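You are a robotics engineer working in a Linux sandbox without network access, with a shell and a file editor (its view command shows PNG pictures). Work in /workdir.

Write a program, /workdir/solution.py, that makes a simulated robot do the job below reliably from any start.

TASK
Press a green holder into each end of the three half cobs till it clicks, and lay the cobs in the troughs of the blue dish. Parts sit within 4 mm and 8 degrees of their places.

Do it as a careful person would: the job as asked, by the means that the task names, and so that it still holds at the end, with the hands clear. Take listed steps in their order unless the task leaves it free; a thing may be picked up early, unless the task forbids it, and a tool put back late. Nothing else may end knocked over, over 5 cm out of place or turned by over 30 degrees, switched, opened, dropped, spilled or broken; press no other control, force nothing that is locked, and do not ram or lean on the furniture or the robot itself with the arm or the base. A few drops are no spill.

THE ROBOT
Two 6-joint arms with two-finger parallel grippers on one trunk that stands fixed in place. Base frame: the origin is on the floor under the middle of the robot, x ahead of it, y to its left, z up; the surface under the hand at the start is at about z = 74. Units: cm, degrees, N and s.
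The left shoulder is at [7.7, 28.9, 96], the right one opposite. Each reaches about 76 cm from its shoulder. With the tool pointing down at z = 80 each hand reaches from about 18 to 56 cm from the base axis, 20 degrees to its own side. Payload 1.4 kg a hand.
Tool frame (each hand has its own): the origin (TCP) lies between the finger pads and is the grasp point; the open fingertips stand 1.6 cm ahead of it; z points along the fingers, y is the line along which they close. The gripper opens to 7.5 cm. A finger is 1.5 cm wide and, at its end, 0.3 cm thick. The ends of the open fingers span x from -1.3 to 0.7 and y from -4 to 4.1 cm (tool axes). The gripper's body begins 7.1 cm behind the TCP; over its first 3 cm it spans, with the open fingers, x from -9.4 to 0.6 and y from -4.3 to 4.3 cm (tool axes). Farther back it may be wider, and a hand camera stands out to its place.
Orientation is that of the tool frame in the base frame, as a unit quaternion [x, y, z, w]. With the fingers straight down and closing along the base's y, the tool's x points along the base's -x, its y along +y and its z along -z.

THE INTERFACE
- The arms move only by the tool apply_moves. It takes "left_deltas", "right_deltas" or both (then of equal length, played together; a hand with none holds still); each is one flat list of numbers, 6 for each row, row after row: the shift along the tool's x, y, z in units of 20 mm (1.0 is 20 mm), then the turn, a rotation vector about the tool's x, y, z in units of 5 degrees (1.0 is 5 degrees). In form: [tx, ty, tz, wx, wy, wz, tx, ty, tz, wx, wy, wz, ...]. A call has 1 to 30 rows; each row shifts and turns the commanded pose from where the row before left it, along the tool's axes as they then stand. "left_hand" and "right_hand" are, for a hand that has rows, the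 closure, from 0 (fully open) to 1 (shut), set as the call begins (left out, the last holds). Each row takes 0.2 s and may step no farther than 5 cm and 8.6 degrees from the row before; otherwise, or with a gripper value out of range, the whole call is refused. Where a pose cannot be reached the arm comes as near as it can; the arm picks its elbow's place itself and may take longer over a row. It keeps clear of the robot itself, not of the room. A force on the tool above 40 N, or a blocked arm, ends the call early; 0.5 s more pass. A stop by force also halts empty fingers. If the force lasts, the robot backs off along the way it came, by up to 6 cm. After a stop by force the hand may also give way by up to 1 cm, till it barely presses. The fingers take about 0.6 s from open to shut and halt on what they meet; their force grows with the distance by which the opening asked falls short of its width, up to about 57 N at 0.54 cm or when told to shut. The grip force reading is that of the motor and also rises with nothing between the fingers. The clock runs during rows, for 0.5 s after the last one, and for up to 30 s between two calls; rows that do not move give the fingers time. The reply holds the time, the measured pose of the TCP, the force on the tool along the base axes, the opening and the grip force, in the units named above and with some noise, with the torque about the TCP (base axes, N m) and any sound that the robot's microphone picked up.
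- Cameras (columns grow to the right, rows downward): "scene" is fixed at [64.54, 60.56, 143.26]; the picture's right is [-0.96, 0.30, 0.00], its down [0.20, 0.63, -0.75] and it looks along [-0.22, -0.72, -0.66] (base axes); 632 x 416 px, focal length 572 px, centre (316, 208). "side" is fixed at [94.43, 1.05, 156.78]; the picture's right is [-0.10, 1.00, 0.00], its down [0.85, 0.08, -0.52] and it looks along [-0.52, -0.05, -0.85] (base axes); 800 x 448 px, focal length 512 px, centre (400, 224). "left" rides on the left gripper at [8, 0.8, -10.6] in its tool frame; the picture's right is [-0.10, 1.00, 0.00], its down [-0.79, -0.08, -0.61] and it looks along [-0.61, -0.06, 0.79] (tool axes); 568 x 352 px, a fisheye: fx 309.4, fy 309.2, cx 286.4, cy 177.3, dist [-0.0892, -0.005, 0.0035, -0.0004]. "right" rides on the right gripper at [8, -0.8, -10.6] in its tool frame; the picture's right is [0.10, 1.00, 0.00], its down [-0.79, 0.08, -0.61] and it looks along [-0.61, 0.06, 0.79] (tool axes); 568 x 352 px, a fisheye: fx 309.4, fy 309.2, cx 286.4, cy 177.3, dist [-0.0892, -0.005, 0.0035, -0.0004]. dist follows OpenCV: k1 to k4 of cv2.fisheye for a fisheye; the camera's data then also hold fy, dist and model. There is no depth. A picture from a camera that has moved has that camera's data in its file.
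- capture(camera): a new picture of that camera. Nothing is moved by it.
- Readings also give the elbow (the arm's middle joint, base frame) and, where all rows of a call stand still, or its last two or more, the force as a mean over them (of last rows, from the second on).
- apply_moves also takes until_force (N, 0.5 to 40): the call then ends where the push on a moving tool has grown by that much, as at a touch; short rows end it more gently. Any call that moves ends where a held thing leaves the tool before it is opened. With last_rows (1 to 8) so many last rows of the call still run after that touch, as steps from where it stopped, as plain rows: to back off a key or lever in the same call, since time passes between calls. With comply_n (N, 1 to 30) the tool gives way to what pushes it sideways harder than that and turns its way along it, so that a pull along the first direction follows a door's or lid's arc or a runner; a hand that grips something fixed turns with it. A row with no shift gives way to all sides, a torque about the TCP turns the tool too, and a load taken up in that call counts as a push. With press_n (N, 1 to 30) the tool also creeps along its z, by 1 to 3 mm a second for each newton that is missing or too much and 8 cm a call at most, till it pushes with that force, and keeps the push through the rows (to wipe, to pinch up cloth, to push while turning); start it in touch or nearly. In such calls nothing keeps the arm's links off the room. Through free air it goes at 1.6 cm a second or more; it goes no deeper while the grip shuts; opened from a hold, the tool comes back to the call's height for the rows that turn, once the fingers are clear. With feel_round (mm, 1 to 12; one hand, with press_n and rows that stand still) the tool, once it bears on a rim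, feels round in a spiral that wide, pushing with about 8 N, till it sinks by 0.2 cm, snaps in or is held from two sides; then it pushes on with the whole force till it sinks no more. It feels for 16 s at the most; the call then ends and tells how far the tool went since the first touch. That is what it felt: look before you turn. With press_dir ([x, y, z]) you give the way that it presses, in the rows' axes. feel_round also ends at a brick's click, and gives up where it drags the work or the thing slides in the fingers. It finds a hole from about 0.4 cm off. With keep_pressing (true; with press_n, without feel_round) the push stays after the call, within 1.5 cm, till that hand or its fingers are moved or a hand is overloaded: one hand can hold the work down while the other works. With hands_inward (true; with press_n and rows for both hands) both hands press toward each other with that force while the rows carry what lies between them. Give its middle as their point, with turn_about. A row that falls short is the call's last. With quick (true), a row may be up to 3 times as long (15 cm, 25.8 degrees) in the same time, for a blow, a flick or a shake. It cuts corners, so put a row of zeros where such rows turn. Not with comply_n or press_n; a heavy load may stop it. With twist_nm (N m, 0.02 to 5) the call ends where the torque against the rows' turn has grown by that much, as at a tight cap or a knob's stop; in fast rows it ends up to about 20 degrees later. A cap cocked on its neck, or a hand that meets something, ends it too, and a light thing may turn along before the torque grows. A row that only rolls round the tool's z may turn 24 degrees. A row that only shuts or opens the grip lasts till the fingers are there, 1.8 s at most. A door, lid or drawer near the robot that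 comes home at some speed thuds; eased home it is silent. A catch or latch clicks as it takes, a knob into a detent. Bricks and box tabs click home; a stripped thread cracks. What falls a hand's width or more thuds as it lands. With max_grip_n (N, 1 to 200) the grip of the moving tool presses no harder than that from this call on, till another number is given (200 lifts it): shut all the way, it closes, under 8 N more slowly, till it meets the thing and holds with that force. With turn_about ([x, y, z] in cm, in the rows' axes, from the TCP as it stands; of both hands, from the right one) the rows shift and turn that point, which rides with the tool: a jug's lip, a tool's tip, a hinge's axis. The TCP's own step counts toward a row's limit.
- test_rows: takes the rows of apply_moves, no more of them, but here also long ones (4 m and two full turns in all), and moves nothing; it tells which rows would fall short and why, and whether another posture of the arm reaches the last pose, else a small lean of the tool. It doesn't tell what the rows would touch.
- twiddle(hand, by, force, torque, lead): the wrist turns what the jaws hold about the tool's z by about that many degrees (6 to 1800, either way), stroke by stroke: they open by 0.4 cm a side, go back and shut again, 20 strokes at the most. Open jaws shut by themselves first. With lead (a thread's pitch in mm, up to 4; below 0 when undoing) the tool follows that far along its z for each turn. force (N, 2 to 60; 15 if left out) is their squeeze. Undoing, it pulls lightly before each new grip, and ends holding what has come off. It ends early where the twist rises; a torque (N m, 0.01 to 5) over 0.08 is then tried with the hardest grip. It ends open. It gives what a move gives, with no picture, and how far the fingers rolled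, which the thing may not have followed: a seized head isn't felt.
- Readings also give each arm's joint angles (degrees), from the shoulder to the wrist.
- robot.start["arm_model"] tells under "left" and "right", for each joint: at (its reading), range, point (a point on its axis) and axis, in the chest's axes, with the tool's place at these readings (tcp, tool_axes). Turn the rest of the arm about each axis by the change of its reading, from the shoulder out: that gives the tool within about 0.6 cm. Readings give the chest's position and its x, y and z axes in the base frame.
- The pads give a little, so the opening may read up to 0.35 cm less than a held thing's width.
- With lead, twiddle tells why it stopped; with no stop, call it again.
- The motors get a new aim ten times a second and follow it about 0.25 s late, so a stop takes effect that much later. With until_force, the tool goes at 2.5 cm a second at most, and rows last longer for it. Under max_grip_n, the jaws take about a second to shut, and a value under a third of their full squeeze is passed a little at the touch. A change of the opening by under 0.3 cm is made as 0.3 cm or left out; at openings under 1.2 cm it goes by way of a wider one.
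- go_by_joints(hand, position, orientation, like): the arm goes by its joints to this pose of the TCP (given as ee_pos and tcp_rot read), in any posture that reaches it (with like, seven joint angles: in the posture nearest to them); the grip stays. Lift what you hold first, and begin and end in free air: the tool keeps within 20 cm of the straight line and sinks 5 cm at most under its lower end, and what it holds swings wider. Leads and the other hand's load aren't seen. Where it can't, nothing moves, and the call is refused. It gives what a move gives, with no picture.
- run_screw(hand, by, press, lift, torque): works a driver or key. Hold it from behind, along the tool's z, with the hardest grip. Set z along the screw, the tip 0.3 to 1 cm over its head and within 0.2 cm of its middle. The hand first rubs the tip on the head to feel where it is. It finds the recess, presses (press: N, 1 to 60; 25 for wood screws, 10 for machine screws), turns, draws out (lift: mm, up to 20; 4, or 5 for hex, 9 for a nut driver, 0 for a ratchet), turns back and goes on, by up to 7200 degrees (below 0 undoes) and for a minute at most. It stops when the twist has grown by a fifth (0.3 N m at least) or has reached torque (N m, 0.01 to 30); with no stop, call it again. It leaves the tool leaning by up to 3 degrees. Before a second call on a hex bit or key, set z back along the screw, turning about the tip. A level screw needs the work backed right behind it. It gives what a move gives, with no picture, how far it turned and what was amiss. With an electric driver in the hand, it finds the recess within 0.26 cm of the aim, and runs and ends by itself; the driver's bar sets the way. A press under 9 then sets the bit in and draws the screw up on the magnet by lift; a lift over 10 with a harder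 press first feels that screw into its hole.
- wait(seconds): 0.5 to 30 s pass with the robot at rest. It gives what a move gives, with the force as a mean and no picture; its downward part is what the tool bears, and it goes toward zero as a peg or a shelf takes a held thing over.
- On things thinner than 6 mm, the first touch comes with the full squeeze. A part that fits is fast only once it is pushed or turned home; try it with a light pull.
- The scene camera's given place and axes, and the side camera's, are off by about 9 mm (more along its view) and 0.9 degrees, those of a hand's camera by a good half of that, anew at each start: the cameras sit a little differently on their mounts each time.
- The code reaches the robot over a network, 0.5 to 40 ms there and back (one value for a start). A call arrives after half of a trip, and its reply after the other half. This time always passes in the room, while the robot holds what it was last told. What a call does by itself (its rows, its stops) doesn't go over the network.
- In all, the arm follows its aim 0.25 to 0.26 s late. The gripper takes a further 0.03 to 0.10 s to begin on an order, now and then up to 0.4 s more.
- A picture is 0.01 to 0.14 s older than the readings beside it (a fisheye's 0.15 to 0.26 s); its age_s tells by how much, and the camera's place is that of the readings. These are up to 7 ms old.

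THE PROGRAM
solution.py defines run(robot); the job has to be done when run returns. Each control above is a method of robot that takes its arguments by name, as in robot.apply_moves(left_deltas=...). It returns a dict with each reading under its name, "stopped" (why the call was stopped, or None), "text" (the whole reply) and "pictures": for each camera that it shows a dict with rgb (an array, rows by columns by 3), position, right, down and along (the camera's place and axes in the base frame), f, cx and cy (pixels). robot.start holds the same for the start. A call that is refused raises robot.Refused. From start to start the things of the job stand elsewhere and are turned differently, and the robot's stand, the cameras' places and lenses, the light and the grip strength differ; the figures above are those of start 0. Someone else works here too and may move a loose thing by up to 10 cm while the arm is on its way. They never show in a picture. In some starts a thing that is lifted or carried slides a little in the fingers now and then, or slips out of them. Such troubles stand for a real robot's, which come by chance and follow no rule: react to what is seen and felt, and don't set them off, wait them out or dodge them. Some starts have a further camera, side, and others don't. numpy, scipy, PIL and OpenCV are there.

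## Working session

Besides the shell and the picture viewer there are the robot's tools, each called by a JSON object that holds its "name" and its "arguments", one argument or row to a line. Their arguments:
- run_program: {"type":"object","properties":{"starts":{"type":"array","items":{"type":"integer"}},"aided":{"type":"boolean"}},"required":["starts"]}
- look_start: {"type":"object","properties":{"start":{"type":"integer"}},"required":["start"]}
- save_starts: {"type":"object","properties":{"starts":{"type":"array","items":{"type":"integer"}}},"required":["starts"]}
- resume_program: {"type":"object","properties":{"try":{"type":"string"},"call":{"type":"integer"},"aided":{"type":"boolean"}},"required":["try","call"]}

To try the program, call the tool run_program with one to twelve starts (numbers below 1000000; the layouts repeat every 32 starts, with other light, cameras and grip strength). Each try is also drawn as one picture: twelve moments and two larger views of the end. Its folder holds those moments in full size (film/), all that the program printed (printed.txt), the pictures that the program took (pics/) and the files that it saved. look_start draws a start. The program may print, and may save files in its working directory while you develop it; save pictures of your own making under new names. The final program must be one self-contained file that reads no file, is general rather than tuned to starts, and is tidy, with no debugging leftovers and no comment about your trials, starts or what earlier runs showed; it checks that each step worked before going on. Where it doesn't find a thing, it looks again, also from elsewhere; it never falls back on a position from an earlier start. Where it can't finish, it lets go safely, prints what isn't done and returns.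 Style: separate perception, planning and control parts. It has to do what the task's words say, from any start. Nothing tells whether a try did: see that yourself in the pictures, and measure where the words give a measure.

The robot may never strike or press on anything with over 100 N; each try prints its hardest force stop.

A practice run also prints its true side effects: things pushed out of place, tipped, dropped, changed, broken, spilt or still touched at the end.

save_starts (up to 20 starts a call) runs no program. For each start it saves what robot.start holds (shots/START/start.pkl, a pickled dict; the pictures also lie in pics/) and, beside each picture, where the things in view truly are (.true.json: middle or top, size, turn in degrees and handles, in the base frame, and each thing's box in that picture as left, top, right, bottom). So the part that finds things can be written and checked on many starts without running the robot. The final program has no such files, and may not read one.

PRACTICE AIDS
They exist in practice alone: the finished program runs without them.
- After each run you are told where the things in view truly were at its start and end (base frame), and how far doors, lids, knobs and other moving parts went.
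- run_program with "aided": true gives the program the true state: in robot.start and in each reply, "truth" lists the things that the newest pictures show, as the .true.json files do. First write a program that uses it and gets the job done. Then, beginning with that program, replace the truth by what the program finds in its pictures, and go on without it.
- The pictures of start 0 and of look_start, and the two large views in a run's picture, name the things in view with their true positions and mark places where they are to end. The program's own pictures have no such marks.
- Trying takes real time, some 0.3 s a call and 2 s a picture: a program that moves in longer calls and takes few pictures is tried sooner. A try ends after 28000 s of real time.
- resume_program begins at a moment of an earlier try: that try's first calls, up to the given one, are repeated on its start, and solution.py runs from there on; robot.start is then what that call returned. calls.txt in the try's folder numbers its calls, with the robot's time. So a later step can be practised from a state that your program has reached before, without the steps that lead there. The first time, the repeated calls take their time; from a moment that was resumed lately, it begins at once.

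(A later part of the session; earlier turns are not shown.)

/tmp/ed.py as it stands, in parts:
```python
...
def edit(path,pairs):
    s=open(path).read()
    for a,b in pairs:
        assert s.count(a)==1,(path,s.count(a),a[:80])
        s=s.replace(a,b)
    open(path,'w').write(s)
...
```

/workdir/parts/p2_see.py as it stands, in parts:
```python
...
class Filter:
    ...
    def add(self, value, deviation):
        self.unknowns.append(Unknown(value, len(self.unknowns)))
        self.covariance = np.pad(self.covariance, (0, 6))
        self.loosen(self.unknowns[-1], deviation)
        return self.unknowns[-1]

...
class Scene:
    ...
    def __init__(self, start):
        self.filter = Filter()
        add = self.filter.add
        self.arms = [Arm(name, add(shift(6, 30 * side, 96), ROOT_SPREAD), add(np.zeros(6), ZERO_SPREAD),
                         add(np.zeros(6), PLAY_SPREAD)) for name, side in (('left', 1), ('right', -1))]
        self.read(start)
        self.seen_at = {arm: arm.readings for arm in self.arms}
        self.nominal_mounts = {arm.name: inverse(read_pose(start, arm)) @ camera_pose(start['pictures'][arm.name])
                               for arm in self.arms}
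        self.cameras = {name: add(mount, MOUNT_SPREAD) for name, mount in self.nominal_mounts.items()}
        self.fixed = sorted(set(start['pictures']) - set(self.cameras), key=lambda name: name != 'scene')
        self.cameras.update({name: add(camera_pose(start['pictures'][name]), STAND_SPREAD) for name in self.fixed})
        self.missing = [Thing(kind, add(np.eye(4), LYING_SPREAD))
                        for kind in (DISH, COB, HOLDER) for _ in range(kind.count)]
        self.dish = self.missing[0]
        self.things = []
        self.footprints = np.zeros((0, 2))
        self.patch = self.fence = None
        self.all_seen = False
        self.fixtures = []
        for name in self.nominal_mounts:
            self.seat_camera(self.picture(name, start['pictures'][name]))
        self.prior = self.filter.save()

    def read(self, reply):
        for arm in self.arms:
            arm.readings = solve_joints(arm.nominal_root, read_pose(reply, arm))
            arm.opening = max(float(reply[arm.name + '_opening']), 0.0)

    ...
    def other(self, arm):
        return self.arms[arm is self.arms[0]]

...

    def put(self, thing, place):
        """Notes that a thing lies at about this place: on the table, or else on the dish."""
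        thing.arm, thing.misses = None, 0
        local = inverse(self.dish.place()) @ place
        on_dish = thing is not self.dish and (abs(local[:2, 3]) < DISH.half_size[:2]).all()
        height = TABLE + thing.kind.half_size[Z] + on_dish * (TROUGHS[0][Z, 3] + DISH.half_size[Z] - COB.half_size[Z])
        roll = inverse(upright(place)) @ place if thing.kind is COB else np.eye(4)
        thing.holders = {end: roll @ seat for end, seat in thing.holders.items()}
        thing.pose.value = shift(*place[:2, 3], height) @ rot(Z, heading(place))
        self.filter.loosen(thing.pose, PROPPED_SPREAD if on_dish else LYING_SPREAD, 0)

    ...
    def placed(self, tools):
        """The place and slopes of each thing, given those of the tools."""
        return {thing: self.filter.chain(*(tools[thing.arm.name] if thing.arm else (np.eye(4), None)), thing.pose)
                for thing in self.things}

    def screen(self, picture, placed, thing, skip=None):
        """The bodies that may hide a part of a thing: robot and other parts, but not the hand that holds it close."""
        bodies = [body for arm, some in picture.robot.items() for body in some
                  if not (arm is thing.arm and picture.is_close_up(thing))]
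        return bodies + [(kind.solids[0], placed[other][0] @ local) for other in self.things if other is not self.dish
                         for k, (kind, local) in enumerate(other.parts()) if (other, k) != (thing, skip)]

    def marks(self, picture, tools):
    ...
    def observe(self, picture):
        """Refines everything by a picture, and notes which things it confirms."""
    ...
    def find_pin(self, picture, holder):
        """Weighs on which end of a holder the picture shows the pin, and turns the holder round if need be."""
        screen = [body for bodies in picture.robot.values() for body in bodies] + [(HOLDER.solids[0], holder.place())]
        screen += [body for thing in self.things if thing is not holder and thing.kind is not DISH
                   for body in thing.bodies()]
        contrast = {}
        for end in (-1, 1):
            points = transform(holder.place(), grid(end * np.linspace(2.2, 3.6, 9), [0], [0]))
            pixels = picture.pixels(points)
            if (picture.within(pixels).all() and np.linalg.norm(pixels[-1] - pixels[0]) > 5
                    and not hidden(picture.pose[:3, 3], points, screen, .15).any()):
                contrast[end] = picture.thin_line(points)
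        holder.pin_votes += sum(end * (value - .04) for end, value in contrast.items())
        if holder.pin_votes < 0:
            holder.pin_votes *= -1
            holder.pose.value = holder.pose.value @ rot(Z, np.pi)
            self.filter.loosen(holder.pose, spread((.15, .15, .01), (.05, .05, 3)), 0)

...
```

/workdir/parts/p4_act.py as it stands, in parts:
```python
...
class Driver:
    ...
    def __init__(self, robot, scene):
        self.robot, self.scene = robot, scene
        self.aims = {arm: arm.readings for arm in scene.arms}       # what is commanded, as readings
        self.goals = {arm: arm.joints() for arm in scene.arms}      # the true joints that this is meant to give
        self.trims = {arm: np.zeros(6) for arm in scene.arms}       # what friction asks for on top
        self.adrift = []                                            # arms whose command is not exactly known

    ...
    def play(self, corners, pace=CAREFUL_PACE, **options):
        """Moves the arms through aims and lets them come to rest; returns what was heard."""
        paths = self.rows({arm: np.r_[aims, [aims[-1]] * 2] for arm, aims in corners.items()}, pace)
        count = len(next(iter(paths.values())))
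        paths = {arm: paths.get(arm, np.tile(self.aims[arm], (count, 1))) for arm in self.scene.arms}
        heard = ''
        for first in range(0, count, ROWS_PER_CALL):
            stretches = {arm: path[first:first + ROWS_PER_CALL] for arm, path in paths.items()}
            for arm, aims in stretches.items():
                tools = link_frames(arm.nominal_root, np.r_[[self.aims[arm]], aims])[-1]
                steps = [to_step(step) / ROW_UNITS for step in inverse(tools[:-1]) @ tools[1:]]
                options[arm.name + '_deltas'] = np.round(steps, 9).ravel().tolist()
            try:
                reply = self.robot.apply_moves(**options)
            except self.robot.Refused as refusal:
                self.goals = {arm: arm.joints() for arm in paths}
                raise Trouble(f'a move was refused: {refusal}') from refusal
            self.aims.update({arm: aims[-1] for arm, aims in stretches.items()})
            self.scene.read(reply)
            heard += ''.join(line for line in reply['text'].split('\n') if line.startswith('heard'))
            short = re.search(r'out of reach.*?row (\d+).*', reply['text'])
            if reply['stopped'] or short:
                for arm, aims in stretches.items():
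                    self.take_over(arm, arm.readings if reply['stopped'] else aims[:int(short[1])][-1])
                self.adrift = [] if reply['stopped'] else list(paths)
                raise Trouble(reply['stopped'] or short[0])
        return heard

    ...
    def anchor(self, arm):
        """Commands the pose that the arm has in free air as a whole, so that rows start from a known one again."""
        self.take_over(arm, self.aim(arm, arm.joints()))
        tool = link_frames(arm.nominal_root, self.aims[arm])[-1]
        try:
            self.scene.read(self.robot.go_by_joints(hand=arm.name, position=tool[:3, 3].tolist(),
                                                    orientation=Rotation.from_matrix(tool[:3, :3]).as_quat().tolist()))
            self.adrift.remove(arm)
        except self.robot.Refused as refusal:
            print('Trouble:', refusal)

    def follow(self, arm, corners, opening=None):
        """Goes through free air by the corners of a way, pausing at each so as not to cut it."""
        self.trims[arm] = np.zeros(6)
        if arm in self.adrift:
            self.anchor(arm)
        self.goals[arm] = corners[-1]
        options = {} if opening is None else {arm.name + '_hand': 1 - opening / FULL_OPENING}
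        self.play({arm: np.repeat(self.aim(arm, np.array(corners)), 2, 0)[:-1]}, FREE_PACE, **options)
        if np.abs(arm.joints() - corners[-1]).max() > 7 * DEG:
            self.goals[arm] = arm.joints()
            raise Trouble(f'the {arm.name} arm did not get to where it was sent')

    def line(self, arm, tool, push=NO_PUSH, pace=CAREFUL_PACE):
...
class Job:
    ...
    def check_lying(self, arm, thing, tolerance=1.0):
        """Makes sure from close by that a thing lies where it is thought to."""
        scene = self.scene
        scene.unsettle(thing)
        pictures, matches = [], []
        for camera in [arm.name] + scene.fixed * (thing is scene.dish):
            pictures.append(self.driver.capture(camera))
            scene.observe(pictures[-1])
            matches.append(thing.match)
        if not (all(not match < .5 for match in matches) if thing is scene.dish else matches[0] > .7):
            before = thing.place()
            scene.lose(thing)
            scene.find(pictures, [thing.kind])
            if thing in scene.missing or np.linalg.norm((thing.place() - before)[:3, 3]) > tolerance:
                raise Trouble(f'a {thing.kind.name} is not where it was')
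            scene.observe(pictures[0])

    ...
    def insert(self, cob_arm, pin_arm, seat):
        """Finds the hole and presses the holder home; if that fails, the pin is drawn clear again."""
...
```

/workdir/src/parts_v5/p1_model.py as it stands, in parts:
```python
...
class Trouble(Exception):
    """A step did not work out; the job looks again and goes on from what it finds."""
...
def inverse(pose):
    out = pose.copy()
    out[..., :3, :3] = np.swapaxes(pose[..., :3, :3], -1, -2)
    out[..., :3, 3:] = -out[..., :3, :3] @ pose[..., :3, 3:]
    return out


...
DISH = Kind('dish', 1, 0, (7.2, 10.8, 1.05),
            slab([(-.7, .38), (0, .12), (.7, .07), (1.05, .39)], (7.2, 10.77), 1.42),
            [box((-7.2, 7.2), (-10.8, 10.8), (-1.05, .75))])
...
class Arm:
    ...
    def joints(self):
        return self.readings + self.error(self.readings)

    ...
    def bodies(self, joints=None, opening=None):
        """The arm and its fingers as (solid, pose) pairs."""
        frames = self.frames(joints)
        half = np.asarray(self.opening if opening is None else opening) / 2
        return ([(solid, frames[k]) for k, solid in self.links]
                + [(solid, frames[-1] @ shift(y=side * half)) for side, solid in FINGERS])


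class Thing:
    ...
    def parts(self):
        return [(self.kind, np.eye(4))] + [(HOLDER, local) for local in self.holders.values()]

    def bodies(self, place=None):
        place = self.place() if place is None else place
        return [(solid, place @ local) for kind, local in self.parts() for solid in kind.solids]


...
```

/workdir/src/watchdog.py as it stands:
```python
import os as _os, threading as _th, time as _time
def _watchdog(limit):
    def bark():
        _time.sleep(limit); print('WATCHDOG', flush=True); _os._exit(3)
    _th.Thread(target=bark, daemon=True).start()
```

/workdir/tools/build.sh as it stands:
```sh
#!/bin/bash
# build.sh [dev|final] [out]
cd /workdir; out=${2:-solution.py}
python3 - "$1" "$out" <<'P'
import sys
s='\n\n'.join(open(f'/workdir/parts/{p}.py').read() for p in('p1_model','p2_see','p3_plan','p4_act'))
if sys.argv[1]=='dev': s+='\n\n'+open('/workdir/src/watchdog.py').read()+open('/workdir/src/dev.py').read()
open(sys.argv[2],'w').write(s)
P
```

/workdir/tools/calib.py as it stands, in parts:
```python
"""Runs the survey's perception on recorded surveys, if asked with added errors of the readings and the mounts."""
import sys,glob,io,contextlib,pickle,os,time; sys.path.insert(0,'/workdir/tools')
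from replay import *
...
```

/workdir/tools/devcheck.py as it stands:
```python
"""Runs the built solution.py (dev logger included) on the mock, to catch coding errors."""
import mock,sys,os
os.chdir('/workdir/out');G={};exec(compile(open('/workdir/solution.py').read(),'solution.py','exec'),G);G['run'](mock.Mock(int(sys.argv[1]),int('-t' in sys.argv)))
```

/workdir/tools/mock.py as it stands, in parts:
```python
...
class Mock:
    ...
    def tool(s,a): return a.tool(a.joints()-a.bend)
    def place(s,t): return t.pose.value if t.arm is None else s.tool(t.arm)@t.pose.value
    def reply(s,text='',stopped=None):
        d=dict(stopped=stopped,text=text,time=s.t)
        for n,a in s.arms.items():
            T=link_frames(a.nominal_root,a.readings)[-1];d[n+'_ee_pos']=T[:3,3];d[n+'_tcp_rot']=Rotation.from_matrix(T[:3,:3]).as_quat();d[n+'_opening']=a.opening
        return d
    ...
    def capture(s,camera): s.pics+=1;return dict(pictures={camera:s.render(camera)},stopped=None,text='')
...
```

View /tmp/a.png

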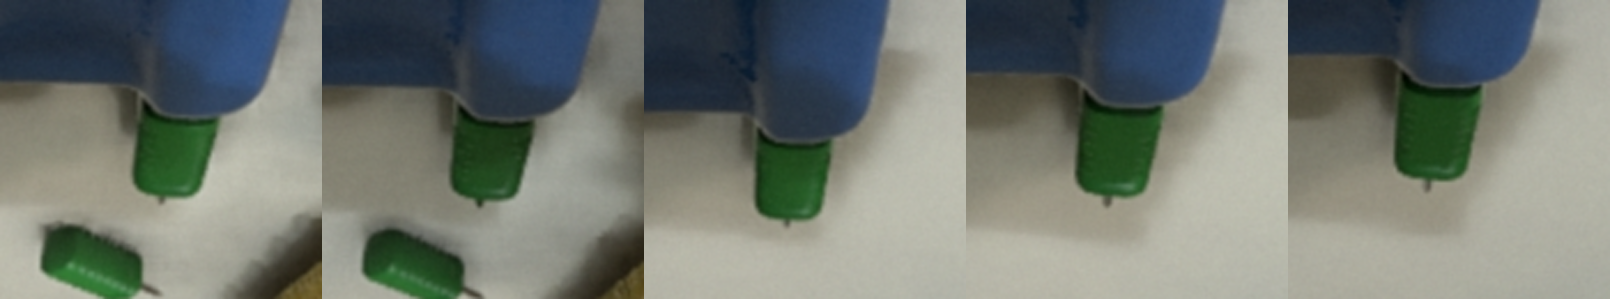

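```bash
cd /workdir && cat > /tmp/e5.py <<'E'
import sys; sys.path.insert(0,'/workdir/tools'); from ed import *
edit(P2,[('''    def put(self, thing, place):''','''    def over_dish(self, place):
        return (abs((inverse(self.dish.place()) @ place)[:2, 3]) < DISH.half_size[:2]).all()

    def put(self, thing, place):'''),
("""        local = inverse(self.dish.place()) @ place
        on_dish = thing is not self.dish and (abs(local[:2, 3]) < DISH.half_size[:2]).all()
""","""        on_dish = thing is not self.dish and self.over_dish(place)
"""),
("""        return bodies + [(kind.solids[0], placed[other][0] @ local) for other in self.things if other is not self.dish
                         for k, (kind, local) in enumerate(other.parts()) if (other, k) != (thing, skip)]
""","""        others = [other for other in self.things if other is not self.dish or not self.over_dish(placed[thing][0])]
        return bodies + [(kind.solids[0], placed[other][0] @ local) for other in others
                         for k, (kind, local) in enumerate(other.parts()) if (other, k) != (thing, skip)]
"""),
("""        screen += [body for thing in self.things if thing is not holder and thing.kind is not DISH
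                   for body in thing.bodies()]
""","""        screen += [body for thing in self.things for body in thing.bodies()
                   if thing is not holder and not (thing is self.dish and self.over_dish(holder.place()))]
"""),
("""        self.read(start)
""","""        self.reply = None
        self.read(start)
"""),
("""    def read(self, reply):
""","""    def read(self, reply):
        self.reply = reply
""")])
edit(P4,[("""                self.adrift = [] if reply['stopped'] else list(paths)
""","""                self.adrift = set(paths)
"""),
("self.adrift = []                                            # arms","self.adrift = set()                                         # arms"),
("""            self.scene.read(self.robot.go_by_joints(hand=arm.name, position=tool[:3, 3].tolist(),
                                                    orientation=Rotation.from_matrix(tool[:3, :3]).as_quat().tolist()))
""","""            self.scene.read(self.robot.go_by_joints(hand=arm.name, position=tool[:3, 3].tolist(),
                                                    orientation=Rotation.from_matrix(tool[:3, :3]).as_quat().tolist(),
                                                    like=list(self.scene.reply[arm.name + '_joint angles'])))
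"""),
("""            self.goals[arm] = arm.joints()
            raise Trouble(f'the {arm.name} arm did not get""","""            self.goals[arm] = arm.joints()
            self.adrift.add(arm)
            raise Trouble(f'the {arm.name} arm did not get"""),
("""            self.trims[arm] = np.zeros(6)
            raise Trouble(f'something is in""","""            self.trims[arm] = np.zeros(6)
            self.adrift.add(arm)
            raise Trouble(f'something is in"""),
("""        for camera in [arm.name] + scene.fixed * (thing is scene.dish):
            pictures.append(self.driver.capture(camera))
            scene.observe(pictures[-1])
            matches.append(thing.match)
        if not (all(not match < .5 for match in matches) if thing is scene.dish else matches[0] > .7):
""","""        for camera in [arm.name] + scene.fixed:
            pictures.append(self.driver.capture(camera))
            scene.observe(pictures[-1])
            matches.append(thing.match)
            if thing is not scene.dish and np.isfinite(thing.match):
                break
        if not (all(not match < .5 for match in matches) if thing is scene.dish else matches[-1] > .7):
""")])
E
python3 /tmp/e5.py; grep -n "go_by_joints" -A12 tools/mock.py | head -40; grep -n "joint angles" tools/mock.py; grep -n -B1 -A2 go_by runs/021_start0/calls.txt | head -20 | cut -c1-200
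```

```text
2-2 4.1 s apply_moves
3:3 4.8 s go_by_joints
4-4 7.6 s apply_moves
5:5 8.3 s go_by_joints
6-6 10.0 s apply_moves
7:7 10.7 s go_by_joints
8-8 14.1 s apply_moves
9:9 14.8 s go_by_joints
10-10 17.3 s apply_moves
11:11 18.1 s go_by_joints
12:12 18.8 s go_by_joints
13-13 21.3 s apply_moves
```

```bash
cd /workdir && sed -n 80,100p src/dev.py; tools/build.sh dev && export OMP_NUM_THREADS=1 OPENBLAS_NUM_THREADS=1 && timeout 400 python3 tools/devcheck.py 3 | tail -5
```

```text
    with open('log.txt', 'w', buffering=1) as f, contextlib.redirect_stdout(f):
        try: job.run()
        except Exception: print('CRASH', _tb.format_exc())
    L = open('log.txt').read().split('\n')
    print('cpu %.0f' % (_time.process_time() - t0), 'snaps', sum('heard: snap' in l for l in L), [l[:70] for l in L if l[:5] in ('Troub', 'Done.', 'Not d', 'CRASH')][:8])
    _pk.dump(rec.log, open('rec.pkl', 'wb'))
cpu 52 snaps 6 ['Done.']
```

{"name": "run_program", "arguments": {
  "starts": [55,111,54,63,46,50,143,175],
  "aided": true
}}

```text
start 55: the program ran to its end; ended at 713 s after 447 calls; force stops 0; side effects: none; picture: runs/026_start55/film.png
truly, at the start (base frame, cm): corn dish middle [53.7, -10.6, 75.0], turned -134.0 degrees; half corn cob middle [53.6, 12.2, 76.2], turned -150.0 degrees; half corn cob middle [39.7, 1.3, 76.2], turned 47.0 degrees; half corn cob middle [28.1, -10.6, 76.2], turned 141.0 degrees; corn holder middle [65.7, 5.7, 74.9], turned -146.0 degrees; corn holder middle [65.4, -4.7, 74.9], turned -43.0 degrees; corn holder middle [73.4, -0.6, 74.9], turned -171.0 degrees; corn holder middle [41.1, -16.0, 74.9], turned -18.0 degrees; corn holder middle [33.7, -21.7, 74.9], turned 27.0 degrees; corn holder middle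 [48.1, -25.5, 74.9], turned 92.0 degrees; crooked bamboo piece middle [19.6, -27.5, 75.0], turned -45.0 degrees; zigzag bamboo piece middle [27.8, -37.0, 75.0], turned -133.0 degrees; tee bamboo piece middle [17.0, -39.3, 75.0], turned -47.0 degrees; thick bamboo piece middle [25.1, -47.4, 75.0], turned 41.0 degrees; leaflet middle [69.1, -28.1, 87.3], turned -135.0 degrees
truly, at the end (base frame, cm): corn dish middle [53.7, -10.6, 75.0], turned -134.0 degrees; half corn cob middle [49.0, -6.0, 76.9], turned 46.0 degrees; half corn cob middle [58.4, -15.3, 76.9], turned 46.0 degrees; half corn cob middle [53.7, -10.6, 76.9], turned 46.0 degrees; corn holder middle [58.1, -6.2, 76.9], turned -44.0 degrees; corn holder middle [54.1, -19.7, 76.9], turned -44.0 degrees; corn holder middle [44.7, -10.5, 76.9], turned 136.0 degrees; corn holder middle [49.4, -15.1, 76.9], turned -44.0 degrees; corn holder middle [62.7, -10.8, 76.9], turned -44.0 degrees; corn holder middle [53.3, -1.5, 76.9], turned -44.0 degrees; zigzag bamboo piece middle [27.8, -37.0, 75.0], turned -133.0 degrees; crooked bamboo piece middle [19.6, -27.5, 75.0], turned -45.0 degrees; tee bamboo piece middle [17.0, -39.3, 75.0], turned -47.0 degrees; thick bamboo piece middle [25.1, -47.4, 75.0], turned 41.0 degrees; leaflet middle [69.1, -28.1, 87.3], turned -135.0 degrees; iron frame middle [11.0, -54.8, 74.9], turned -135.0 degrees
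cpu 33 snaps 6 ['Done.']

start 111: the program ran to its end; ended at 922 s after 638 calls; force stops 0; side effects: none; picture: runs/026_start111/film.png
truly, at the start (base frame, cm): corn dish middle [59.2, -6.0, 75.0], turned -133.0 degrees; half corn cob middle [60.4, 19.6, 76.2], turned -141.0 degrees; half corn cob middle [49.4, 8.8, 76.2], turned -150.0 degrees; half corn cob middle [33.0, -11.2, 76.2], turned -179.0 degrees; corn holder middle [73.2, 11.7, 74.9], turned -86.0 degrees; corn holder middle [66.0, 9.5, 74.9], turned -38.0 degrees; corn holder middle [72.9, -0.3, 74.9], turned -130.0 degrees; corn holder middle [42.3, -8.1, 74.9], turned -33.0 degrees; corn holder middle [42.8, -18.9, 74.9], turned 34.0 degrees; corn holder middle [53.4, -22.8, 74.9], turned 57.0 degrees; crooked bamboo piece middle [26.7, -20.4, 75.0], turned -45.0 degrees; zigzag bamboo piece middle [34.9, -29.9, 75.0], turned -133.0 degrees; hooked bamboo piece middle [17.5, -23.9, 75.0], turned -131.0 degrees; tee bamboo piece middle [24.0, -32.2, 75.0], turned -47.0 degrees; long bamboo piece middle [12.2, -33.2, 75.0], turned -132.0 degrees; thick bamboo piece middle [32.2, -40.4, 75.0], turned 41.0 degrees
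truly, at the end (base frame, cm): corn dish middle [58.8, -11.8, 75.0], turned -135.0 degrees; half corn cob middle [60.4, 19.7, 76.3], turned -144.0 degrees; half corn cob middle [45.1, -17.1, 76.3], turned 165.0 degrees; half corn cob middle [51.7, 1.7, 76.2], turned -150.0 degrees; corn holder middle [61.7, 15.6, 74.9], turned -4.0 degrees; corn holder middle [35.9, -6.7, 74.9], turned -136.0 degrees; corn holder middle [39.1, -15.4, 76.2], turned -105.0 degrees; corn holder middle [30.4, -14.9, 74.9], turned 167.0 degrees; corn holder middle [34.7, -10.5, 74.9], turned 42.0 degrees; corn holder middle [53.4, -22.8, 74.9], turned 57.0 degrees; zigzag bamboo piece middle [34.9, -29.9, 75.0], turned -133.0 degrees; tee bamboo piece middle [24.0, -32.2, 75.0], turned -47.0 degrees; thick bamboo piece middle [32.2, -40.4, 75.0], turned 41.0 degrees; crooked bamboo piece middle [26.7, -20.4, 75.0], turned -45.0 degrees; hooked bamboo piece middle [17.5, -23.9, 75.0], turned -131.0 degrees; long bamboo piece middle [12.2, -33.2, 75.0], turned -132.0 degrees
cpu 137 snaps 1 ['Trouble: stopped in row 8 (right hand): the held thing left the tool; ', 'Trouble: stopped in row 4 (right hand): the held thing left the tool; ', 'Trouble: the holder did not click in', 'Trouble: something is in the way of the left hand', 'Trouble: something is in the way of the left hand', 'Trouble: something is in the way of the left hand', 'Trouble: something is in the way of the left hand', 'Trouble: something is in the way of the left hand']

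start 54: the program ran to its end; ended at 746 s after 444 calls; force stops 0; side effects: none; picture: runs/026_start54/film.png
truly, at the start (base frame, cm): corn dish middle [46.3, 39.0, 75.0], turned -90.0 degrees; half corn cob middle [28.9, 53.7, 76.2], turned 163.0 degrees; half corn cob middle [28.6, 41.1, 76.2], turned -109.0 degrees; half corn cob middle [29.5, 19.9, 76.2], turned -167.0 degrees; corn holder middle [40.1, 60.5, 74.9], turned -54.0 degrees; corn holder middle [50.2, 52.9, 74.9], turned 9.0 degrees; corn holder middle [53.4, 63.0, 74.9], turned -107.0 degrees; corn holder middle [46.5, 28.2, 74.9], turned 20.0 degrees; corn holder middle [48.6, 12.0, 74.9], turned 77.0 degrees; corn holder middle [50.5, 20.6, 74.9], turned 75.0 degrees; crooked bamboo piece middle [33.3, 4.4, 75.0], turned 0.0 degrees; hooked bamboo piece middle [29.3, -4.5, 75.0], turned -86.0 degrees; tee bamboo piece middle [39.8, -5.8, 75.0], turned -2.0 degrees; long bamboo piece middle [32.1, -14.8, 75.0], turned -87.0 degrees; zigzag bamboo piece middle [45.8, 3.5, 75.0], turned -88.0 degrees; thick bamboo piece middle [51.3, -5.8, 75.0], turned 86.0 degrees
truly, at the end (base frame, cm): corn dish middle [46.3, 39.0, 75.0], turned -90.0 degrees; half corn cob middle [39.8, 39.1, 77.0], turned -90.0 degrees; half corn cob middle [52.8, 39.0, 76.9], turned -90.0 degrees; half corn cob middle [46.4, 38.9, 76.9], turned 90.0 degrees; corn holder middle [39.8, 32.9, 77.0], turned 180.0 degrees; corn holder middle [46.4, 32.7, 76.9], turned 180.0 degrees; corn holder middle [39.8, 45.3, 77.0], turned 180.0 degrees; corn holder middle [46.4, 45.1, 76.9], turned 0.0 degrees; corn holder middle [52.8, 32.8, 76.9], turned 180.0 degrees; corn holder middle [52.8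, 45.2, 76.9], turned 180.0 degrees; square bamboo piece middle [31.0, -28.2, 75.0], turned -82.0 degrees; stepped bamboo piece middle [38.8, -36.2, 75.0], turned -93.0 degrees; long bamboo piece middle [32.1, -14.8, 75.0], turned -87.0 degrees; iron frame middle [46.5, -21.0, 74.9], turned -90.0 degrees; notched bamboo piece middle [50.8, -36.2, 75.0], turned 3.0 degrees; hooked bamboo piece middle [29.3, -4.5, 75.0], turned -86.0 degrees
cpu 31 snaps 6 ['Trouble: a cob is not where it was', 'Done.']

start 63: the program ran to its end; ended at 808 s after 495 calls; force stops 0; side effects: none; picture: runs/026_start63/film.png
truly, at the start (base frame, cm): corn dish middle [40.5, 43.1, 75.0], turned -90.0 degrees; half corn cob middle [25.3, 58.2, 76.2], turned -93.0 degrees; half corn cob middle [22.4, 42.7, 76.2], turned 119.0 degrees; half corn cob middle [25.0, 23.3, 76.2], turned 165.0 degrees; corn holder middle [40.0, 62.0, 74.9], turned -64.0 degrees; corn holder middle [33.6, 55.9, 74.9], turned 5.0 degrees; corn holder middle [45.9, 63.6, 74.9], turned -93.0 degrees; corn holder middle [36.0, 30.2, 74.9], turned 25.0 degrees; corn holder middle [39.8, 15.8, 74.9], turned 66.0 degrees; corn holder middle [47.0, 17.4, 74.9], turned 121.0 degrees; crooked bamboo piece middle [28.3, 4.4, 75.0], turned 0.0 degrees; hooked bamboo piece middle [24.3, -4.5, 75.0], turned -86.0 degrees; tee bamboo piece middle [34.8, -5.8, 75.0], turned -2.0 degrees; zigzag bamboo piece middle [40.8, 3.5, 75.0], turned -88.0 degrees; long bamboo piece middle [27.1, -14.8, 75.0], turned -87.0 degrees; thick bamboo piece middle [46.3, -5.8, 75.0], turned 86.0 degrees
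truly, at the end (base frame, cm): corn dish middle [40.5, 43.1, 75.0], turned -90.0 degrees; half corn cob middle [47.1, 42.9, 76.9], turned -91.0 degrees; half corn cob middle [34.0, 43.2, 77.0], turned -90.0 degrees; half corn cob middle [40.6, 43.2, 76.9], turned -90.0 degrees; corn holder middle [34.0, 37.0, 76.9], turned 180.0 degrees; corn holder middle [40.7, 49.5, 76.9], turned 0.0 degrees; corn holder middle [34.1, 49.4, 77.0], turned 180.0 degrees; corn holder middle [40.6, 37.0, 76.9], turned 180.0 degrees; corn holder middle [47.0, 36.6, 76.9], turned 179.0 degrees; corn holder middle [47.1, 49.1, 76.9], turned 179.0 degrees; square bamboo piece middle [26.0, -28.2, 75.0], turned -82.0 degrees; stepped bamboo piece middle [33.8, -36.2, 75.0], turned -93.0 degrees; iron frame middle [41.5, -21.0, 74.9], turned -90.0 degrees; notched bamboo piece middle [45.8, -36.2, 75.0], turned 3.0 degrees; long bamboo piece middle [27.1, -14.8, 75.0], turned -87.0 degrees; tee bamboo piece middle [34.8, -5.8, 75.0], turned -2.0 degrees
cpu 27 snaps 6 ['Done.']

start 46: the program ran to its end; ended at 770 s after 472 calls; force stops 0; side effects: none; picture: runs/026_start46/film.png
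truly, at the start (base frame, cm): corn dish middle [50.1, 35.7, 75.0], turned -86.0 degrees; half corn cob middle [34.1, 53.4, 76.2], turned -107.0 degrees; half corn cob middle [32.2, 32.5, 76.2], turned -100.0 degrees; half corn cob middle [33.6, 14.0, 76.2], turned -36.0 degrees; corn holder middle [42.8, 56.0, 74.9], turned -46.0 degrees; corn holder middle [49.5, 47.9, 74.9], turned -14.0 degrees; corn holder middle [52.4, 56.5, 74.9], turned -136.0 degrees; corn holder middle [44.9, 22.8, 74.9], turned -4.0 degrees; corn holder middle [56.1, 7.2, 74.9], turned 92.0 degrees; corn holder middle [55.3, 16.6, 74.9], turned 130.0 degrees; crooked bamboo piece middle [38.3, -0.6, 75.0], turned 0.0 degrees; hooked bamboo piece middle [34.3, -9.5, 75.0], turned -86.0 degrees; tee bamboo piece middle [44.8, -10.8, 75.0], turned -2.0 degrees; long bamboo piece middle [37.1, -19.8, 75.0], turned -87.0 degrees; zigzag bamboo piece middle [50.8, -1.5, 75.0], turned -88.0 degrees; thick bamboo piece middle [56.3, -10.8, 75.0], turned 86.0 degrees
truly, at the end (base frame, cm): corn dish middle [50.1, 35.7, 75.0], turned -86.0 degrees; half corn cob middle [50.1, 35.8, 76.9], turned -86.0 degrees; half corn cob middle [56.7, 36.3, 77.0], turned -86.0 degrees; half corn cob middle [43.6, 35.5, 76.9], turned -86.0 degrees; corn holder middle [44.0, 29.3, 76.9], turned 4.0 degrees; corn holder middle [50.5, 29.6, 76.9], turned -176.0 degrees; corn holder middle [43.2, 41.7, 76.9], turned 4.0 degrees; corn holder middle [56.3, 42.5, 77.0], turned -176.0 degrees; corn holder middle [57.1, 30.1, 77.0], turned -176.0 degrees; corn holder middle [49.7, 42.0, 76.9], turned 4.0 degrees; square bamboo piece middle [36.0, -33.2, 75.0], turned -82.0 degrees; long bamboo piece middle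 [37.1, -19.8, 75.0], turned -87.0 degrees; stepped bamboo piece middle [43.8, -41.2, 75.0], turned -93.0 degrees; iron frame middle [51.5, -26.0, 74.9], turned -90.0 degrees; hooked bamboo piece middle [34.3, -9.5, 75.0], turned -86.0 degrees; tee bamboo piece middle [44.8, -10.8, 75.0], turned -2.0 degrees
cpu 33 snaps 6 ['Trouble: a cob is not where it was', 'Trouble: stopped in row 5 (left hand): the held thing left the tool; t', 'Done.']

start 50: the program ran to its end; ended at 755 s after 458 calls; force stops 0; side effects: none; picture: runs/026_start50/film.png
truly, at the start (base frame, cm): corn dish middle [46.1, 32.7, 75.0], turned -92.0 degrees; half corn cob middle [29.3, 55.7, 76.2], turned 118.0 degrees; half corn cob middle [26.0, 41.6, 76.2], turned -95.0 degrees; half corn cob middle [29.8, 12.2, 76.2], turned 12.0 degrees; corn holder middle [39.4, 56.7, 74.9], turned -82.0 degrees; corn holder middle [46.9, 44.4, 74.9], turned -16.0 degrees; corn holder middle [54.9, 58.2, 74.9], turned -72.0 degrees; corn holder middle [29.1, 25.2, 74.9], turned 20.0 degrees; corn holder middle [40.9, 10.6, 74.9], turned 89.0 degrees; corn holder middle [51.9, 12.2, 74.9], turned 114.0 degrees; crooked bamboo piece middle [33.3, -0.6, 75.0], turned 0.0 degrees; hooked bamboo piece middle [29.3, -9.5, 75.0], turned -86.0 degrees; tee bamboo piece middle [39.8, -10.8, 75.0], turned -2.0 degrees; zigzag bamboo piece middle [45.8, -1.5, 75.0], turned -88.0 degrees; long bamboo piece middle [32.1, -19.8, 75.0], turned -87.0 degrees; thick bamboo piece middle [51.3, -10.8, 75.0], turned 86.0 degrees
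truly, at the end (base frame, cm): corn dish middle [46.1, 32.8, 75.0], turned -92.0 degrees; half corn cob middle [46.0, 32.9, 77.0], turned -92.0 degrees; half corn cob middle [52.7, 32.5, 76.9], turned -92.0 degrees; half corn cob middle [39.6, 33.1, 76.9], turned -92.0 degrees; corn holder middle [39.8, 39.3, 76.9], turned -2.0 degrees; corn holder middle [46.3, 39.1, 76.9], turned -2.0 degrees; corn holder middle [39.3, 26.8, 76.9], turned 178.0 degrees; corn holder middle [52.5, 26.3, 76.9], turned 178.0 degrees; corn holder middle [52.9, 38.7, 76.9], turned 178.0 degrees; corn holder middle [45.8, 26.7, 76.9], turned -2.0 degrees; square bamboo piece middle [31.0, -33.2, 75.0], turned -82.0 degrees; long bamboo piece middle [32.1, -19.8, 75.0], turned -87.0 degrees; stepped bamboo piece middle [38.8, -41.2, 75.0], turned -93.0 degrees; iron frame middle [46.5, -26.0, 74.9], turned -90.0 degrees; notched bamboo piece middle [50.8, -41.2, 75.0], turned 3.0 degrees; tee bamboo piece middle [39.8, -10.8, 75.0], turned -2.0 degrees
cpu 34 snaps 6 ['Done.']

start 143: the program ran to its end; ended at 937 s after 569 calls; force stops 0; side effects: none; picture: runs/026_start143/film.png
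truly, at the start (base frame, cm): corn dish middle [59.2, -6.0, 75.0], turned -133.0 degrees; half corn cob middle [60.4, 19.6, 76.2], turned -141.0 degrees; half corn cob middle [49.4, 8.8, 76.2], turned -150.0 degrees; half corn cob middle [33.0, -11.2, 76.2], turned -179.0 degrees; corn holder middle [73.2, 11.7, 74.9], turned -86.0 degrees; corn holder middle [66.0, 9.5, 74.9], turned -38.0 degrees; corn holder middle [72.9, -0.3, 74.9], turned -130.0 degrees; corn holder middle [42.3, -8.1, 74.9], turned -33.0 degrees; corn holder middle [42.8, -18.9, 74.9], turned 34.0 degrees; corn holder middle [53.4, -22.8, 74.9], turned 57.0 degrees; leaflet middle [33.7, -63.4, 87.3], turned -135.0 degrees; iron frame middle [18.0, -47.7, 74.9], turned -135.0 degrees; thick bamboo piece middle [32.2, -40.4, 75.0], turned 41.0 degrees; tee bamboo piece middle [24.0, -32.2, 75.0], turned -47.0 degrees; zigzag bamboo piece middle [34.9, -29.9, 75.0], turned -133.0 degrees; long bamboo piece middle [12.2, -33.2, 75.0], turned -132.0 degrees
truly, at the end (base frame, cm): corn dish middle [58.9, -5.8, 75.0], turned -132.0 degrees; half corn cob middle [54.1, -1.4, 76.9], turned -132.0 degrees; half corn cob middle [58.9, -5.9, 77.0], turned -132.0 degrees; half corn cob middle [63.8, -10.0, 77.0], turned -132.0 degrees; corn holder middle [63.0, -1.3, 76.9], turned -42.0 degrees; corn holder middle [59.7, -14.7, 77.0], turned -42.0 degrees; corn holder middle [68.0, -5.4, 77.0], turned -42.0 degrees; corn holder middle [54.8, -10.6, 76.9], turned -41.0 degrees; corn holder middle [58.2, 3.3, 76.9], turned -42.0 degrees; corn holder middle [50.0, -6.0, 76.9], turned -42.0 degrees; zigzag bamboo piece middle [34.9, -29.9, 75.0], turned -133.0 degrees; tee bamboo piece middle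 [24.0, -32.2, 75.0], turned -47.0 degrees; thick bamboo piece middle [32.2, -40.4, 75.0], turned 41.0 degrees; crooked bamboo piece middle [26.7, -20.4, 75.0], turned -45.0 degrees; hooked bamboo piece middle [17.5, -23.9, 75.0], turned -131.0 degrees; long bamboo piece middle [12.2, -33.2, 75.0], turned -132.0 degrees
cpu 86 snaps 6 ['Done.']

start 175: the program ran to its end; ended at 948 s after 589 calls; force stops 0; side effects: none; picture: runs/026_start175/film.png
truly, at the start (base frame, cm): corn dish middle [59.2, -6.0, 75.0], turned -133.0 degrees; half corn cob middle [60.4, 19.6, 76.2], turned -141.0 degrees; half corn cob middle [49.4, 8.8, 76.2], turned -150.0 degrees; half corn cob middle [33.0, -11.2, 76.2], turned -179.0 degrees; corn holder middle [73.2, 11.7, 74.9], turned -86.0 degrees; corn holder middle [66.0, 9.5, 74.9], turned -38.0 degrees; corn holder middle [72.9, -0.3, 74.9], turned -130.0 degrees; corn holder middle [42.3, -8.1, 74.9], turned -33.0 degrees; corn holder middle [42.8, -18.9, 74.9], turned 34.0 degrees; corn holder middle [53.4, -22.8, 74.9], turned 57.0 degrees; crooked bamboo piece middle [26.7, -20.4, 75.0], turned -45.0 degrees; zigzag bamboo piece middle [34.9, -29.9, 75.0], turned -133.0 degrees; tee bamboo piece middle [24.0, -32.2, 75.0], turned -47.0 degrees; hooked bamboo piece middle [17.5, -23.9, 75.0], turned -131.0 degrees; thick bamboo piece middle [32.2, -40.4, 75.0], turned 41.0 degrees; long bamboo piece middle [12.2, -33.2, 75.0], turned -132.0 degrees
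truly, at the end (base frame, cm): corn dish middle [58.8, -5.5, 75.0], turned -131.0 degrees; half corn cob middle [63.8, -9.8, 77.0], turned -131.0 degrees; half corn cob middle [59.0, -5.4, 76.9], turned -131.0 degrees; half corn cob middle [53.9, -1.2, 76.9], turned -131.0 degrees; corn holder middle [49.9, -5.9, 76.9], turned -41.0 degrees; corn holder middle [63.0, -0.7, 76.9], turned -41.0 degrees; corn holder middle [54.9, -10.1, 76.9], turned -41.0 degrees; corn holder middle [58.0, 3.5, 76.9], turned -41.0 degrees; corn holder middle [67.8, -5.1, 77.0], turned -41.0 degrees; corn holder middle [59.7, -14.5, 77.0], turned -41.0 degrees; zigzag bamboo piece middle [34.9, -29.9, 75.0], turned -133.0 degrees; tee bamboo piece middle [24.0, -32.2, 75.0], turned -47.0 degrees; crooked bamboo piece middle [26.7, -20.4, 75.0], turned -45.0 degrees; thick bamboo piece middle [32.2, -40.4, 75.0], turned 41.0 degrees; hooked bamboo piece middle [17.5, -23.9, 75.0], turned -131.0 degrees; long bamboo piece middle [12.2, -33.2, 75.0], turned -132.0 degrees
cpu 81 snaps 6 ['Done.']
```

```bash
cd /workdir && cut -c1-210 runs/026_start111/log.txt | head -170
```

```text
1 t0 survey
   things d10[60. -5.] c11[50.  9.] c12[ 34. -11.] c13[61. 20.] h14[44. -8.]v2.7 h15[ 45. -18.]v0.9 h16[68. 10.]v2.4 h17[73. -0.]v1.8 h18[ 55. -21.]v0.6 h19[74. 12.]v2.0 missing []
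36 t57 take L h16[68. 10.] slant-42/open3.6/sc-2.0
   lying 37 holder m0.95 v2.55  true-est [-0.56 -0.72  0.01] 
   attach [-0.15  2.12] t-42.8 w1.94 lean23 tip0.47
48 t82 carry L
   lying 55 holder m0.95 v2.69  true-est [-0.98 -0.51 -0.  ] 
56 t95 rake h17[73. -0.]
   lying 58 holder m1.00 v1.91  true-est [-0.84 -0.85  0.  ] 
   lying 68 holder m1.00 v1.96  true-est [-0.99 -0.75 -0.  ] 
69 t124 rake h17[70.  0.]
   lying 72 holder m0.93 v2.06  true-est [-0.2  -0.32 -0.  ] 
   lying 81 holder m0.96 v2.20  true-est [-0.9  -0.82  0.  ] 
82 t156 take R h17[63.  5.] slant42/open3.6/sc0.3
   lying 84 holder m1.00 v2.20  true-est [-1.03 -0.81 -0.  ] 
   settle 86 6 [-0.07 -0.01 -0.07] [ 0.1  0.1 -0.7  0.3  0.2 -0.2]
   attach [0.08 0.88] t42.8 w1.73 lean-0 tip0.11
97 t188 carry R
   lying 106 holder m1.00 v2.22  true-est [-0.94 -0.56 -0.  ] 
107 t202 rake h19[74. 11.]
   lying 109 holder m0.82 v2.42  true-est [-0.19 -0.46  0.  ] 
   lying 119 holder m0.98 v2.59  true-est [-0.37 -0.47 -0.  ] 
120 t229 rake h19[70. 12.]
   lying 122 holder m0.97 v2.85  true-est [-0.47 -0.08 -0.  ] 
   lying 131 holder m0.98 v3.02  true-est [-0.71 -0.61 -0.  ] 
132 t249 rake h19[67. 14.]
   lying 134 holder m0.97 v3.23  true-est [-0.85 -0.48 -0.  ] 
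   lying 144 holder m1.00 v3.23  true-est [-0.79 -0.5   0.  ] 
145 t272 hunt
   things c11[50.  9.] c12[ 34. -11.] c13[61. 20.] h14[44. -8.]v3.7 h15[ 45. -18.]v1.0 h16[41. -1.]v2.8 h17[47.  1.]v3.1 h18[ 55. -21.]v0.4 h19[63. 15.]v4.1 d10[60. -6.] missing []
153 t280 take R c11[50.  9.] slant30/open6.6/sc3.2
   lying 155 cob m0.94   true-est [-0.92 -0.49 -0.06] 
   attach [-0.24  0.81] t29.8 w4.45 lean-0 tip1.24
   ! 161 stopped in row 8 (right hand): the held thing left the tool; the commanded pose is now the measured one
Trouble: stopped in row 8 (right hand): the held thing left the tool; the commanded pose is now the measured one
162 t297 recover
167 t299 hunt
   things c12[ 34. -11.] c13[61. 20.] h14[44. -8.]v4.7 h15[ 45. -18.]v1.3 h16[41. -1.]v3.1 h17[47.  1.]v4.0 h18[ 55. -21.]v0.5 h19[63. 15.]v5.0 d10[60. -6.] c11[50.  9.] missing []
174 t306 take R c12[ 34. -11.] slant30/open6.6/sc3.2
   lying 175 cob m0.99   true-est [-1.25 -0.32 -0.03] 
   attach [-0.16  0.72] t30.0 w4.45 lean0 tip1.18
   held 182 cob m0.99 w4.23 [1.22 1.97] t30.6  true-est [-1.19 -0.23 -0.12] hole
183 t320 take L h17[47.  1.] slant27/open4.0/sc3.2
   lying 186 holder m1.00 v4.06  true-est [-1.1  -0.43 -0.  ] 
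   attach [-0.37  1.14] t27.2 w1.70 lean0 tip0.13
   held 193 holder m1.00 w1.70 [-0.37  1.14] t27.2  true-est [-1.08 -0.4  -0.06] hole other mnan
194 t338 press R L
   held 197 cob m0.68 w4.23 [1.04 2.28] t30.7  true-est [-1.32 -0.39  0.28] hole [1.9 6. ] other mnan
   held 198 holder m0.92 w1.70 [-0.25  0.93] t26.0  true-est [-1.18 -0.5  -0.01] hole [1.9 2.1] other m1.00
   held 200 cob m0.71 w4.23 [1.04 2.22] t30.5  true-est [-1.29 -0.4   0.2 ] hole [1.3 2.6] other mnan
   held 201 holder m0.96 w1.70 [-0.28  0.98] t26.6  true-est [-1.24 -0.41 -0.01] hole [1.  2.1] other mnan
   ! 214 stopped in row 4 (right hand): the held thing left the tool; the commanded pose is now the measured one
Trouble: stopped in row 4 (right hand): the held thing left the tool; the commanded pose is now the measured one
   push 0:-1.03(-0.1,0.5) 0:-0.85(0.1,0.3) 0:-0.42(0.0,0.3) 0:-0.15(0.0,0.1) 0:0.10(0.1,-0.0) 0:0.31(-0.0,-0.1) 0:0.38(-0.1,-0.2) 2:0.54 4:0.65 6:1.31 8:1.54(0.2,0.1)
Trouble: the holder did not click in
216 t371 recover
221 t373 hunt
   things c13[61. 20.] h14[44. -8.]v21.6 h15[ 45. -18.]v11.9 h16[41. -1.]v6.9 h17[34. -3.]v4.1 h18[ 55. -21.]v3.8 h19[62. 15.]v7.6 d10[60. -6.] c11[50.  9.] missing ['cob']
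244 t423 hunt
   things c13[61. 20.] h14[44. -8.]v33.2 h15[ 45. -18.]v25.2 h16[41. -1.]v8.5 h17[34. -3.]v4.1 h18[ 55. -21.]v15.6 h19[62. 15.]v12.3 d10[60. -5.] c11[50.  9.] missing ['cob']
266 t484 take R c11[50.  9.] slant30/open5.6/sc2.7
   lying 269 cob m0.93   true-est [-0.97 -0.52  0.05] 
   attach [-0.18  0.76] t30.2 w4.45 lean-0 tip1.22
   held 275 cob m0.54 w4.45 [-0.31  0.97] t31.3  true-est [-1.13 -0.6  -0.03] hole [-0.1  3.6] other mnan
276 t507 set_aside L
276 t507 carry L
   held 277 holder mnan w1.70 [-0.34  1.08] t26.5  true-est [-1.13 -0.36  0.06] hole [-0.1  3.6] other m0.54
   settle 279 8 [ 0.21 -0.06  0.17] [ 0.1  0.9  0.7  0.1  0.3 -0. ]
   settle 288 8 [ 0.54 -0.2   0.87] [0. 0. 0. 0. 0. 0.]
Trouble: something is in the way of the left hand
296 t534 recover
301 t536 set_aside L
301 t536 carry L
   held 303 holder mnan w1.70 [-0.26  0.95] t26.6  true-est [-1.07 -0.21 -0.18] hole other m0.90
   settle 305 8 [ 0.2  -0.1   0.48] [0.4 1.  0.3 0.4 1.2 0.1]
   settle 314 8 [ 0.67 -0.46  1.09] [0. 0. 0. 0. 0. 0.]
Trouble: something is in the way of the left hand
322 t562 recover
327 t564 set_aside L
327 t564 carry L
   held 328 holder m0.00 w1.72 [-0.26  0.94] t26.5  true-est [-0.98 -0.45 -0.13] hole other m0.88
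   settle 330 8 [ 0.33 -0.35  0.81] [0. 0. 0. 0. 0. 0.]
Trouble: something is in the way of the left hand
338 t580 recover
343 t583 set_aside L
343 t583 carry L
   held 344 holder m1.00 w1.72 [-0.28  0.98] t26.5  true-est [-1.42 -0.38  0.03] hole other m0.88
   settle 346 8 [ 0.18 -0.21  0.25] [-0.1  1.   0.5 -0.5 -0.5  0.2]
   settle 355 8 [ 0.42 -0.38  0.89] [0. 0. 0. 0. 0. 0.]
Trouble: something is in the way of the left hand
363 t607 recover
368 t609 set_aside L
368 t609 carry L
   held 369 holder m0.50 w1.70 [-0.29  0.99] t26.5  true-est [-1.1  -0.58 -0.06] hole other m0.91
   settle 371 8 [-0.54 -0.63  0.24] [0. 0. 0. 0. 0. 0.]
Trouble: something is in the way of the left hand
379 t624 recover
384 t626 set_aside L
384 t626 carry L
   held 385 holder mnan w1.70 [-0.29  0.98] t26.5  true-est [-1.07 -0.17 -0.05] hole other m0.88
   settle 387 6 [-0.08  0.08  0.18] [ 0.6  1.   0.3 -3.1  0.5  0.2]
   settle 394 8 [0.08 0.02 0.92] [0. 0. 0. 0. 0. 0.]
Trouble: something is in the way of the left hand
402 t649 recover
407 t651 set_aside L
407 t651 carry L
   held 408 holder mnan w1.72 [-0.28  0.98] t26.4  true-est [-1.18 -0.53  0.09] hole other m0.88
   lying 420 holder m1.00 v4.07  true-est [-1.17 -0.25 -0.  ] 
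421 t670 take L h17[45. -5.] slant20/open4.0/sc3.2
   lying 422 holder m1.00 v4.10  true-est [-1.13 -0.29 -0.  ] 
   settle 424 6 [-0.02  0.02 -0.11] [-0.1 -0.2 -0.1  0.1  0.1 -0.1]
   attach [-0.25  0.96] t20.3 w1.70 lean0 tip0.08
   held 435 holder m1.00 w1.70 [-0.25  0.96] t20.3  true-est [-1.03 -0.28 -0.01] hole other mnan
436 t688 press R L
   held 439 cob m0.56 w4.44 [-0.07  1.01] t30.9  true-est [-0.9  -0.47 -0.11] hole [ 3.9 -1.8] other mnan
   held 440 holder m0.90 w1.70 [-0.17  0.99] t20.2  true-est [-1.06 -0.41  0.01] hole [5.  2.2] other m1.00
   held 442 cob m0.60 w4.44 [-0.14  1.21] t29.5  true-est [-0.86 -0.79  0.08] hole [ 2.8 -1.8] other m1.00
   held 443 holder m0.86 w1.70 [-0.07  0.83] t20.1  true-est [-0.94 -0.47 -0.1 ] hole [-2.9 -0.5] other mnan
   ! 459 heard: snap
   push 0:-0.85(0.2,0.4) 0:-0.62(-0.1,0.4) 0:-0.36(0.0,0.2) 0:0.04(0.0,0.1) 0:0.31(-0.1,-0.1) 0:0.32(-0.1,-0.1) 0:0.40(-0.1,-0.2) 2:0.69 4:0.75 6:1.32 8:1.44(-0.2,-0.0) 10:1.49(-0.2,-0.0) 12:1.50(-0.2,-0.1) 14:
464 t732 rake h15[ 45. -18.]
   lying 467 holder m0.95 v26.66  true-est [-1.01 -0.25  0.01] 
   lying 477 holder m0.85 v26.89  true-est [-1.01 -0.36  0.  ] 
478 t757 take L h15[37. -9.] slant20/open4.0/sc2.2
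   lying 480 holder m0.95 v26.91  true-est [-0.72 -0.18 -0.  ] 
   settle 482 8 [ 0.21 -0.13  0.83] [0. 0. 0. 0. 0. 0.]
Trouble: something is in the way of the left hand
490 t776 recover
495 t778 take L h15[ 36. -10.] slant20/open4.0/sc2.2
   lying 497 holder m0.90 v26.99  true-est [-0.91 -0.21 -0.01] 
   settle 499 8 [ 0.1  -0.13  0.73] [0. 0. 0. 0. 0. 0.]
Trouble: something is in the way of the left hand
507 t792 recover
512 t794 take L h15[ 37. -10.] slant20/open4.0/sc2.2
   lying 514 holder m0.88 v27.06  true-est [-0.91 -0.18 -0.01] 
   settle 516 8 [ 0.1  -0.17  0.73] [0. 0. 0. 0. 0. 0.]
Trouble: something is in the way of the left hand
524 t807 recover
529 t810 take L h15[ 36. -10.] slant20/open4.0/sc2.2
   lying 531 holder m0.90 v27.15  true-est [-0.92 -0.14 -0.02] 
   settle 533 8 [ 0.07 -0.16  0.71] [0. 0. 0. 0. 0. 0.]
Trouble: something is in the way of the left hand
541 t823 recover
546 t825 take L h15[ 36. -10.] slant20/open4.0/sc2.2
   lying 548 holder m0.88 v27.23  true-est [-0.98 -0.2  -0.02] 
   settle 550 8 [ 0.14 -0.19  0.74] [0. 0. 0. 0. 0. 0.]
Trouble: something is in the way of the left hand
558 t838 recover
563 t841 take L h15[ 37. -10.] slant20/open4.0/sc2.2
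   lying 565 holder m0.86 v27.31  true-est [-0.93 -0.29 -0.02] 
   settle 567 8 [ 0.02 -0.11  0.73] [0. 0. 0. 0. 0. 0.]
Trouble: something is in the way of the left hand
575 t854 recover
580 t856 take L h15[ 36. -10.] slant20/open4.0/sc2.2
   lying 582 holder m0.83 v27.39  true-est [-0.87 -0.17 -0.03] 
   settle 584 8 [ 0.14 -0.17  0.72] [0. 0. 0. 0. 0. 0.]
Trouble: something is in the way of the left hand
592 t869 recover
597 t872 take L h15[ 36. -10.] slant20/open4.0/sc2.2
   lying 599 holder m0.83 v27.47  true-est [-0.91 -0.18 -0.04] 
   settle 601 8 [ 0.1  -0.15  0.68] [0. 0. 0. 0. 0. 0.]
Trouble: something is in the way of the left hand
609 t885 recover
614 t887 take L h15[ 36. -10.] slant20/open4.0/sc2.2
   lying 616 holder m0.83 v27.55  true-est [-0.93 -0.18 -0.04] 
   settle 618 8 [ 0.07 -0.2   0.71] [0. 0. 0. 0. 0. 0.]
Trouble: something is in the way of the left hand
628 t906 set_aside R
628 t906 carry R
   held 629 cob m0.83 w4.40 [0.19 1.77] t26.9  true-est [-1.28 -0.34  0.2 ] hole
```

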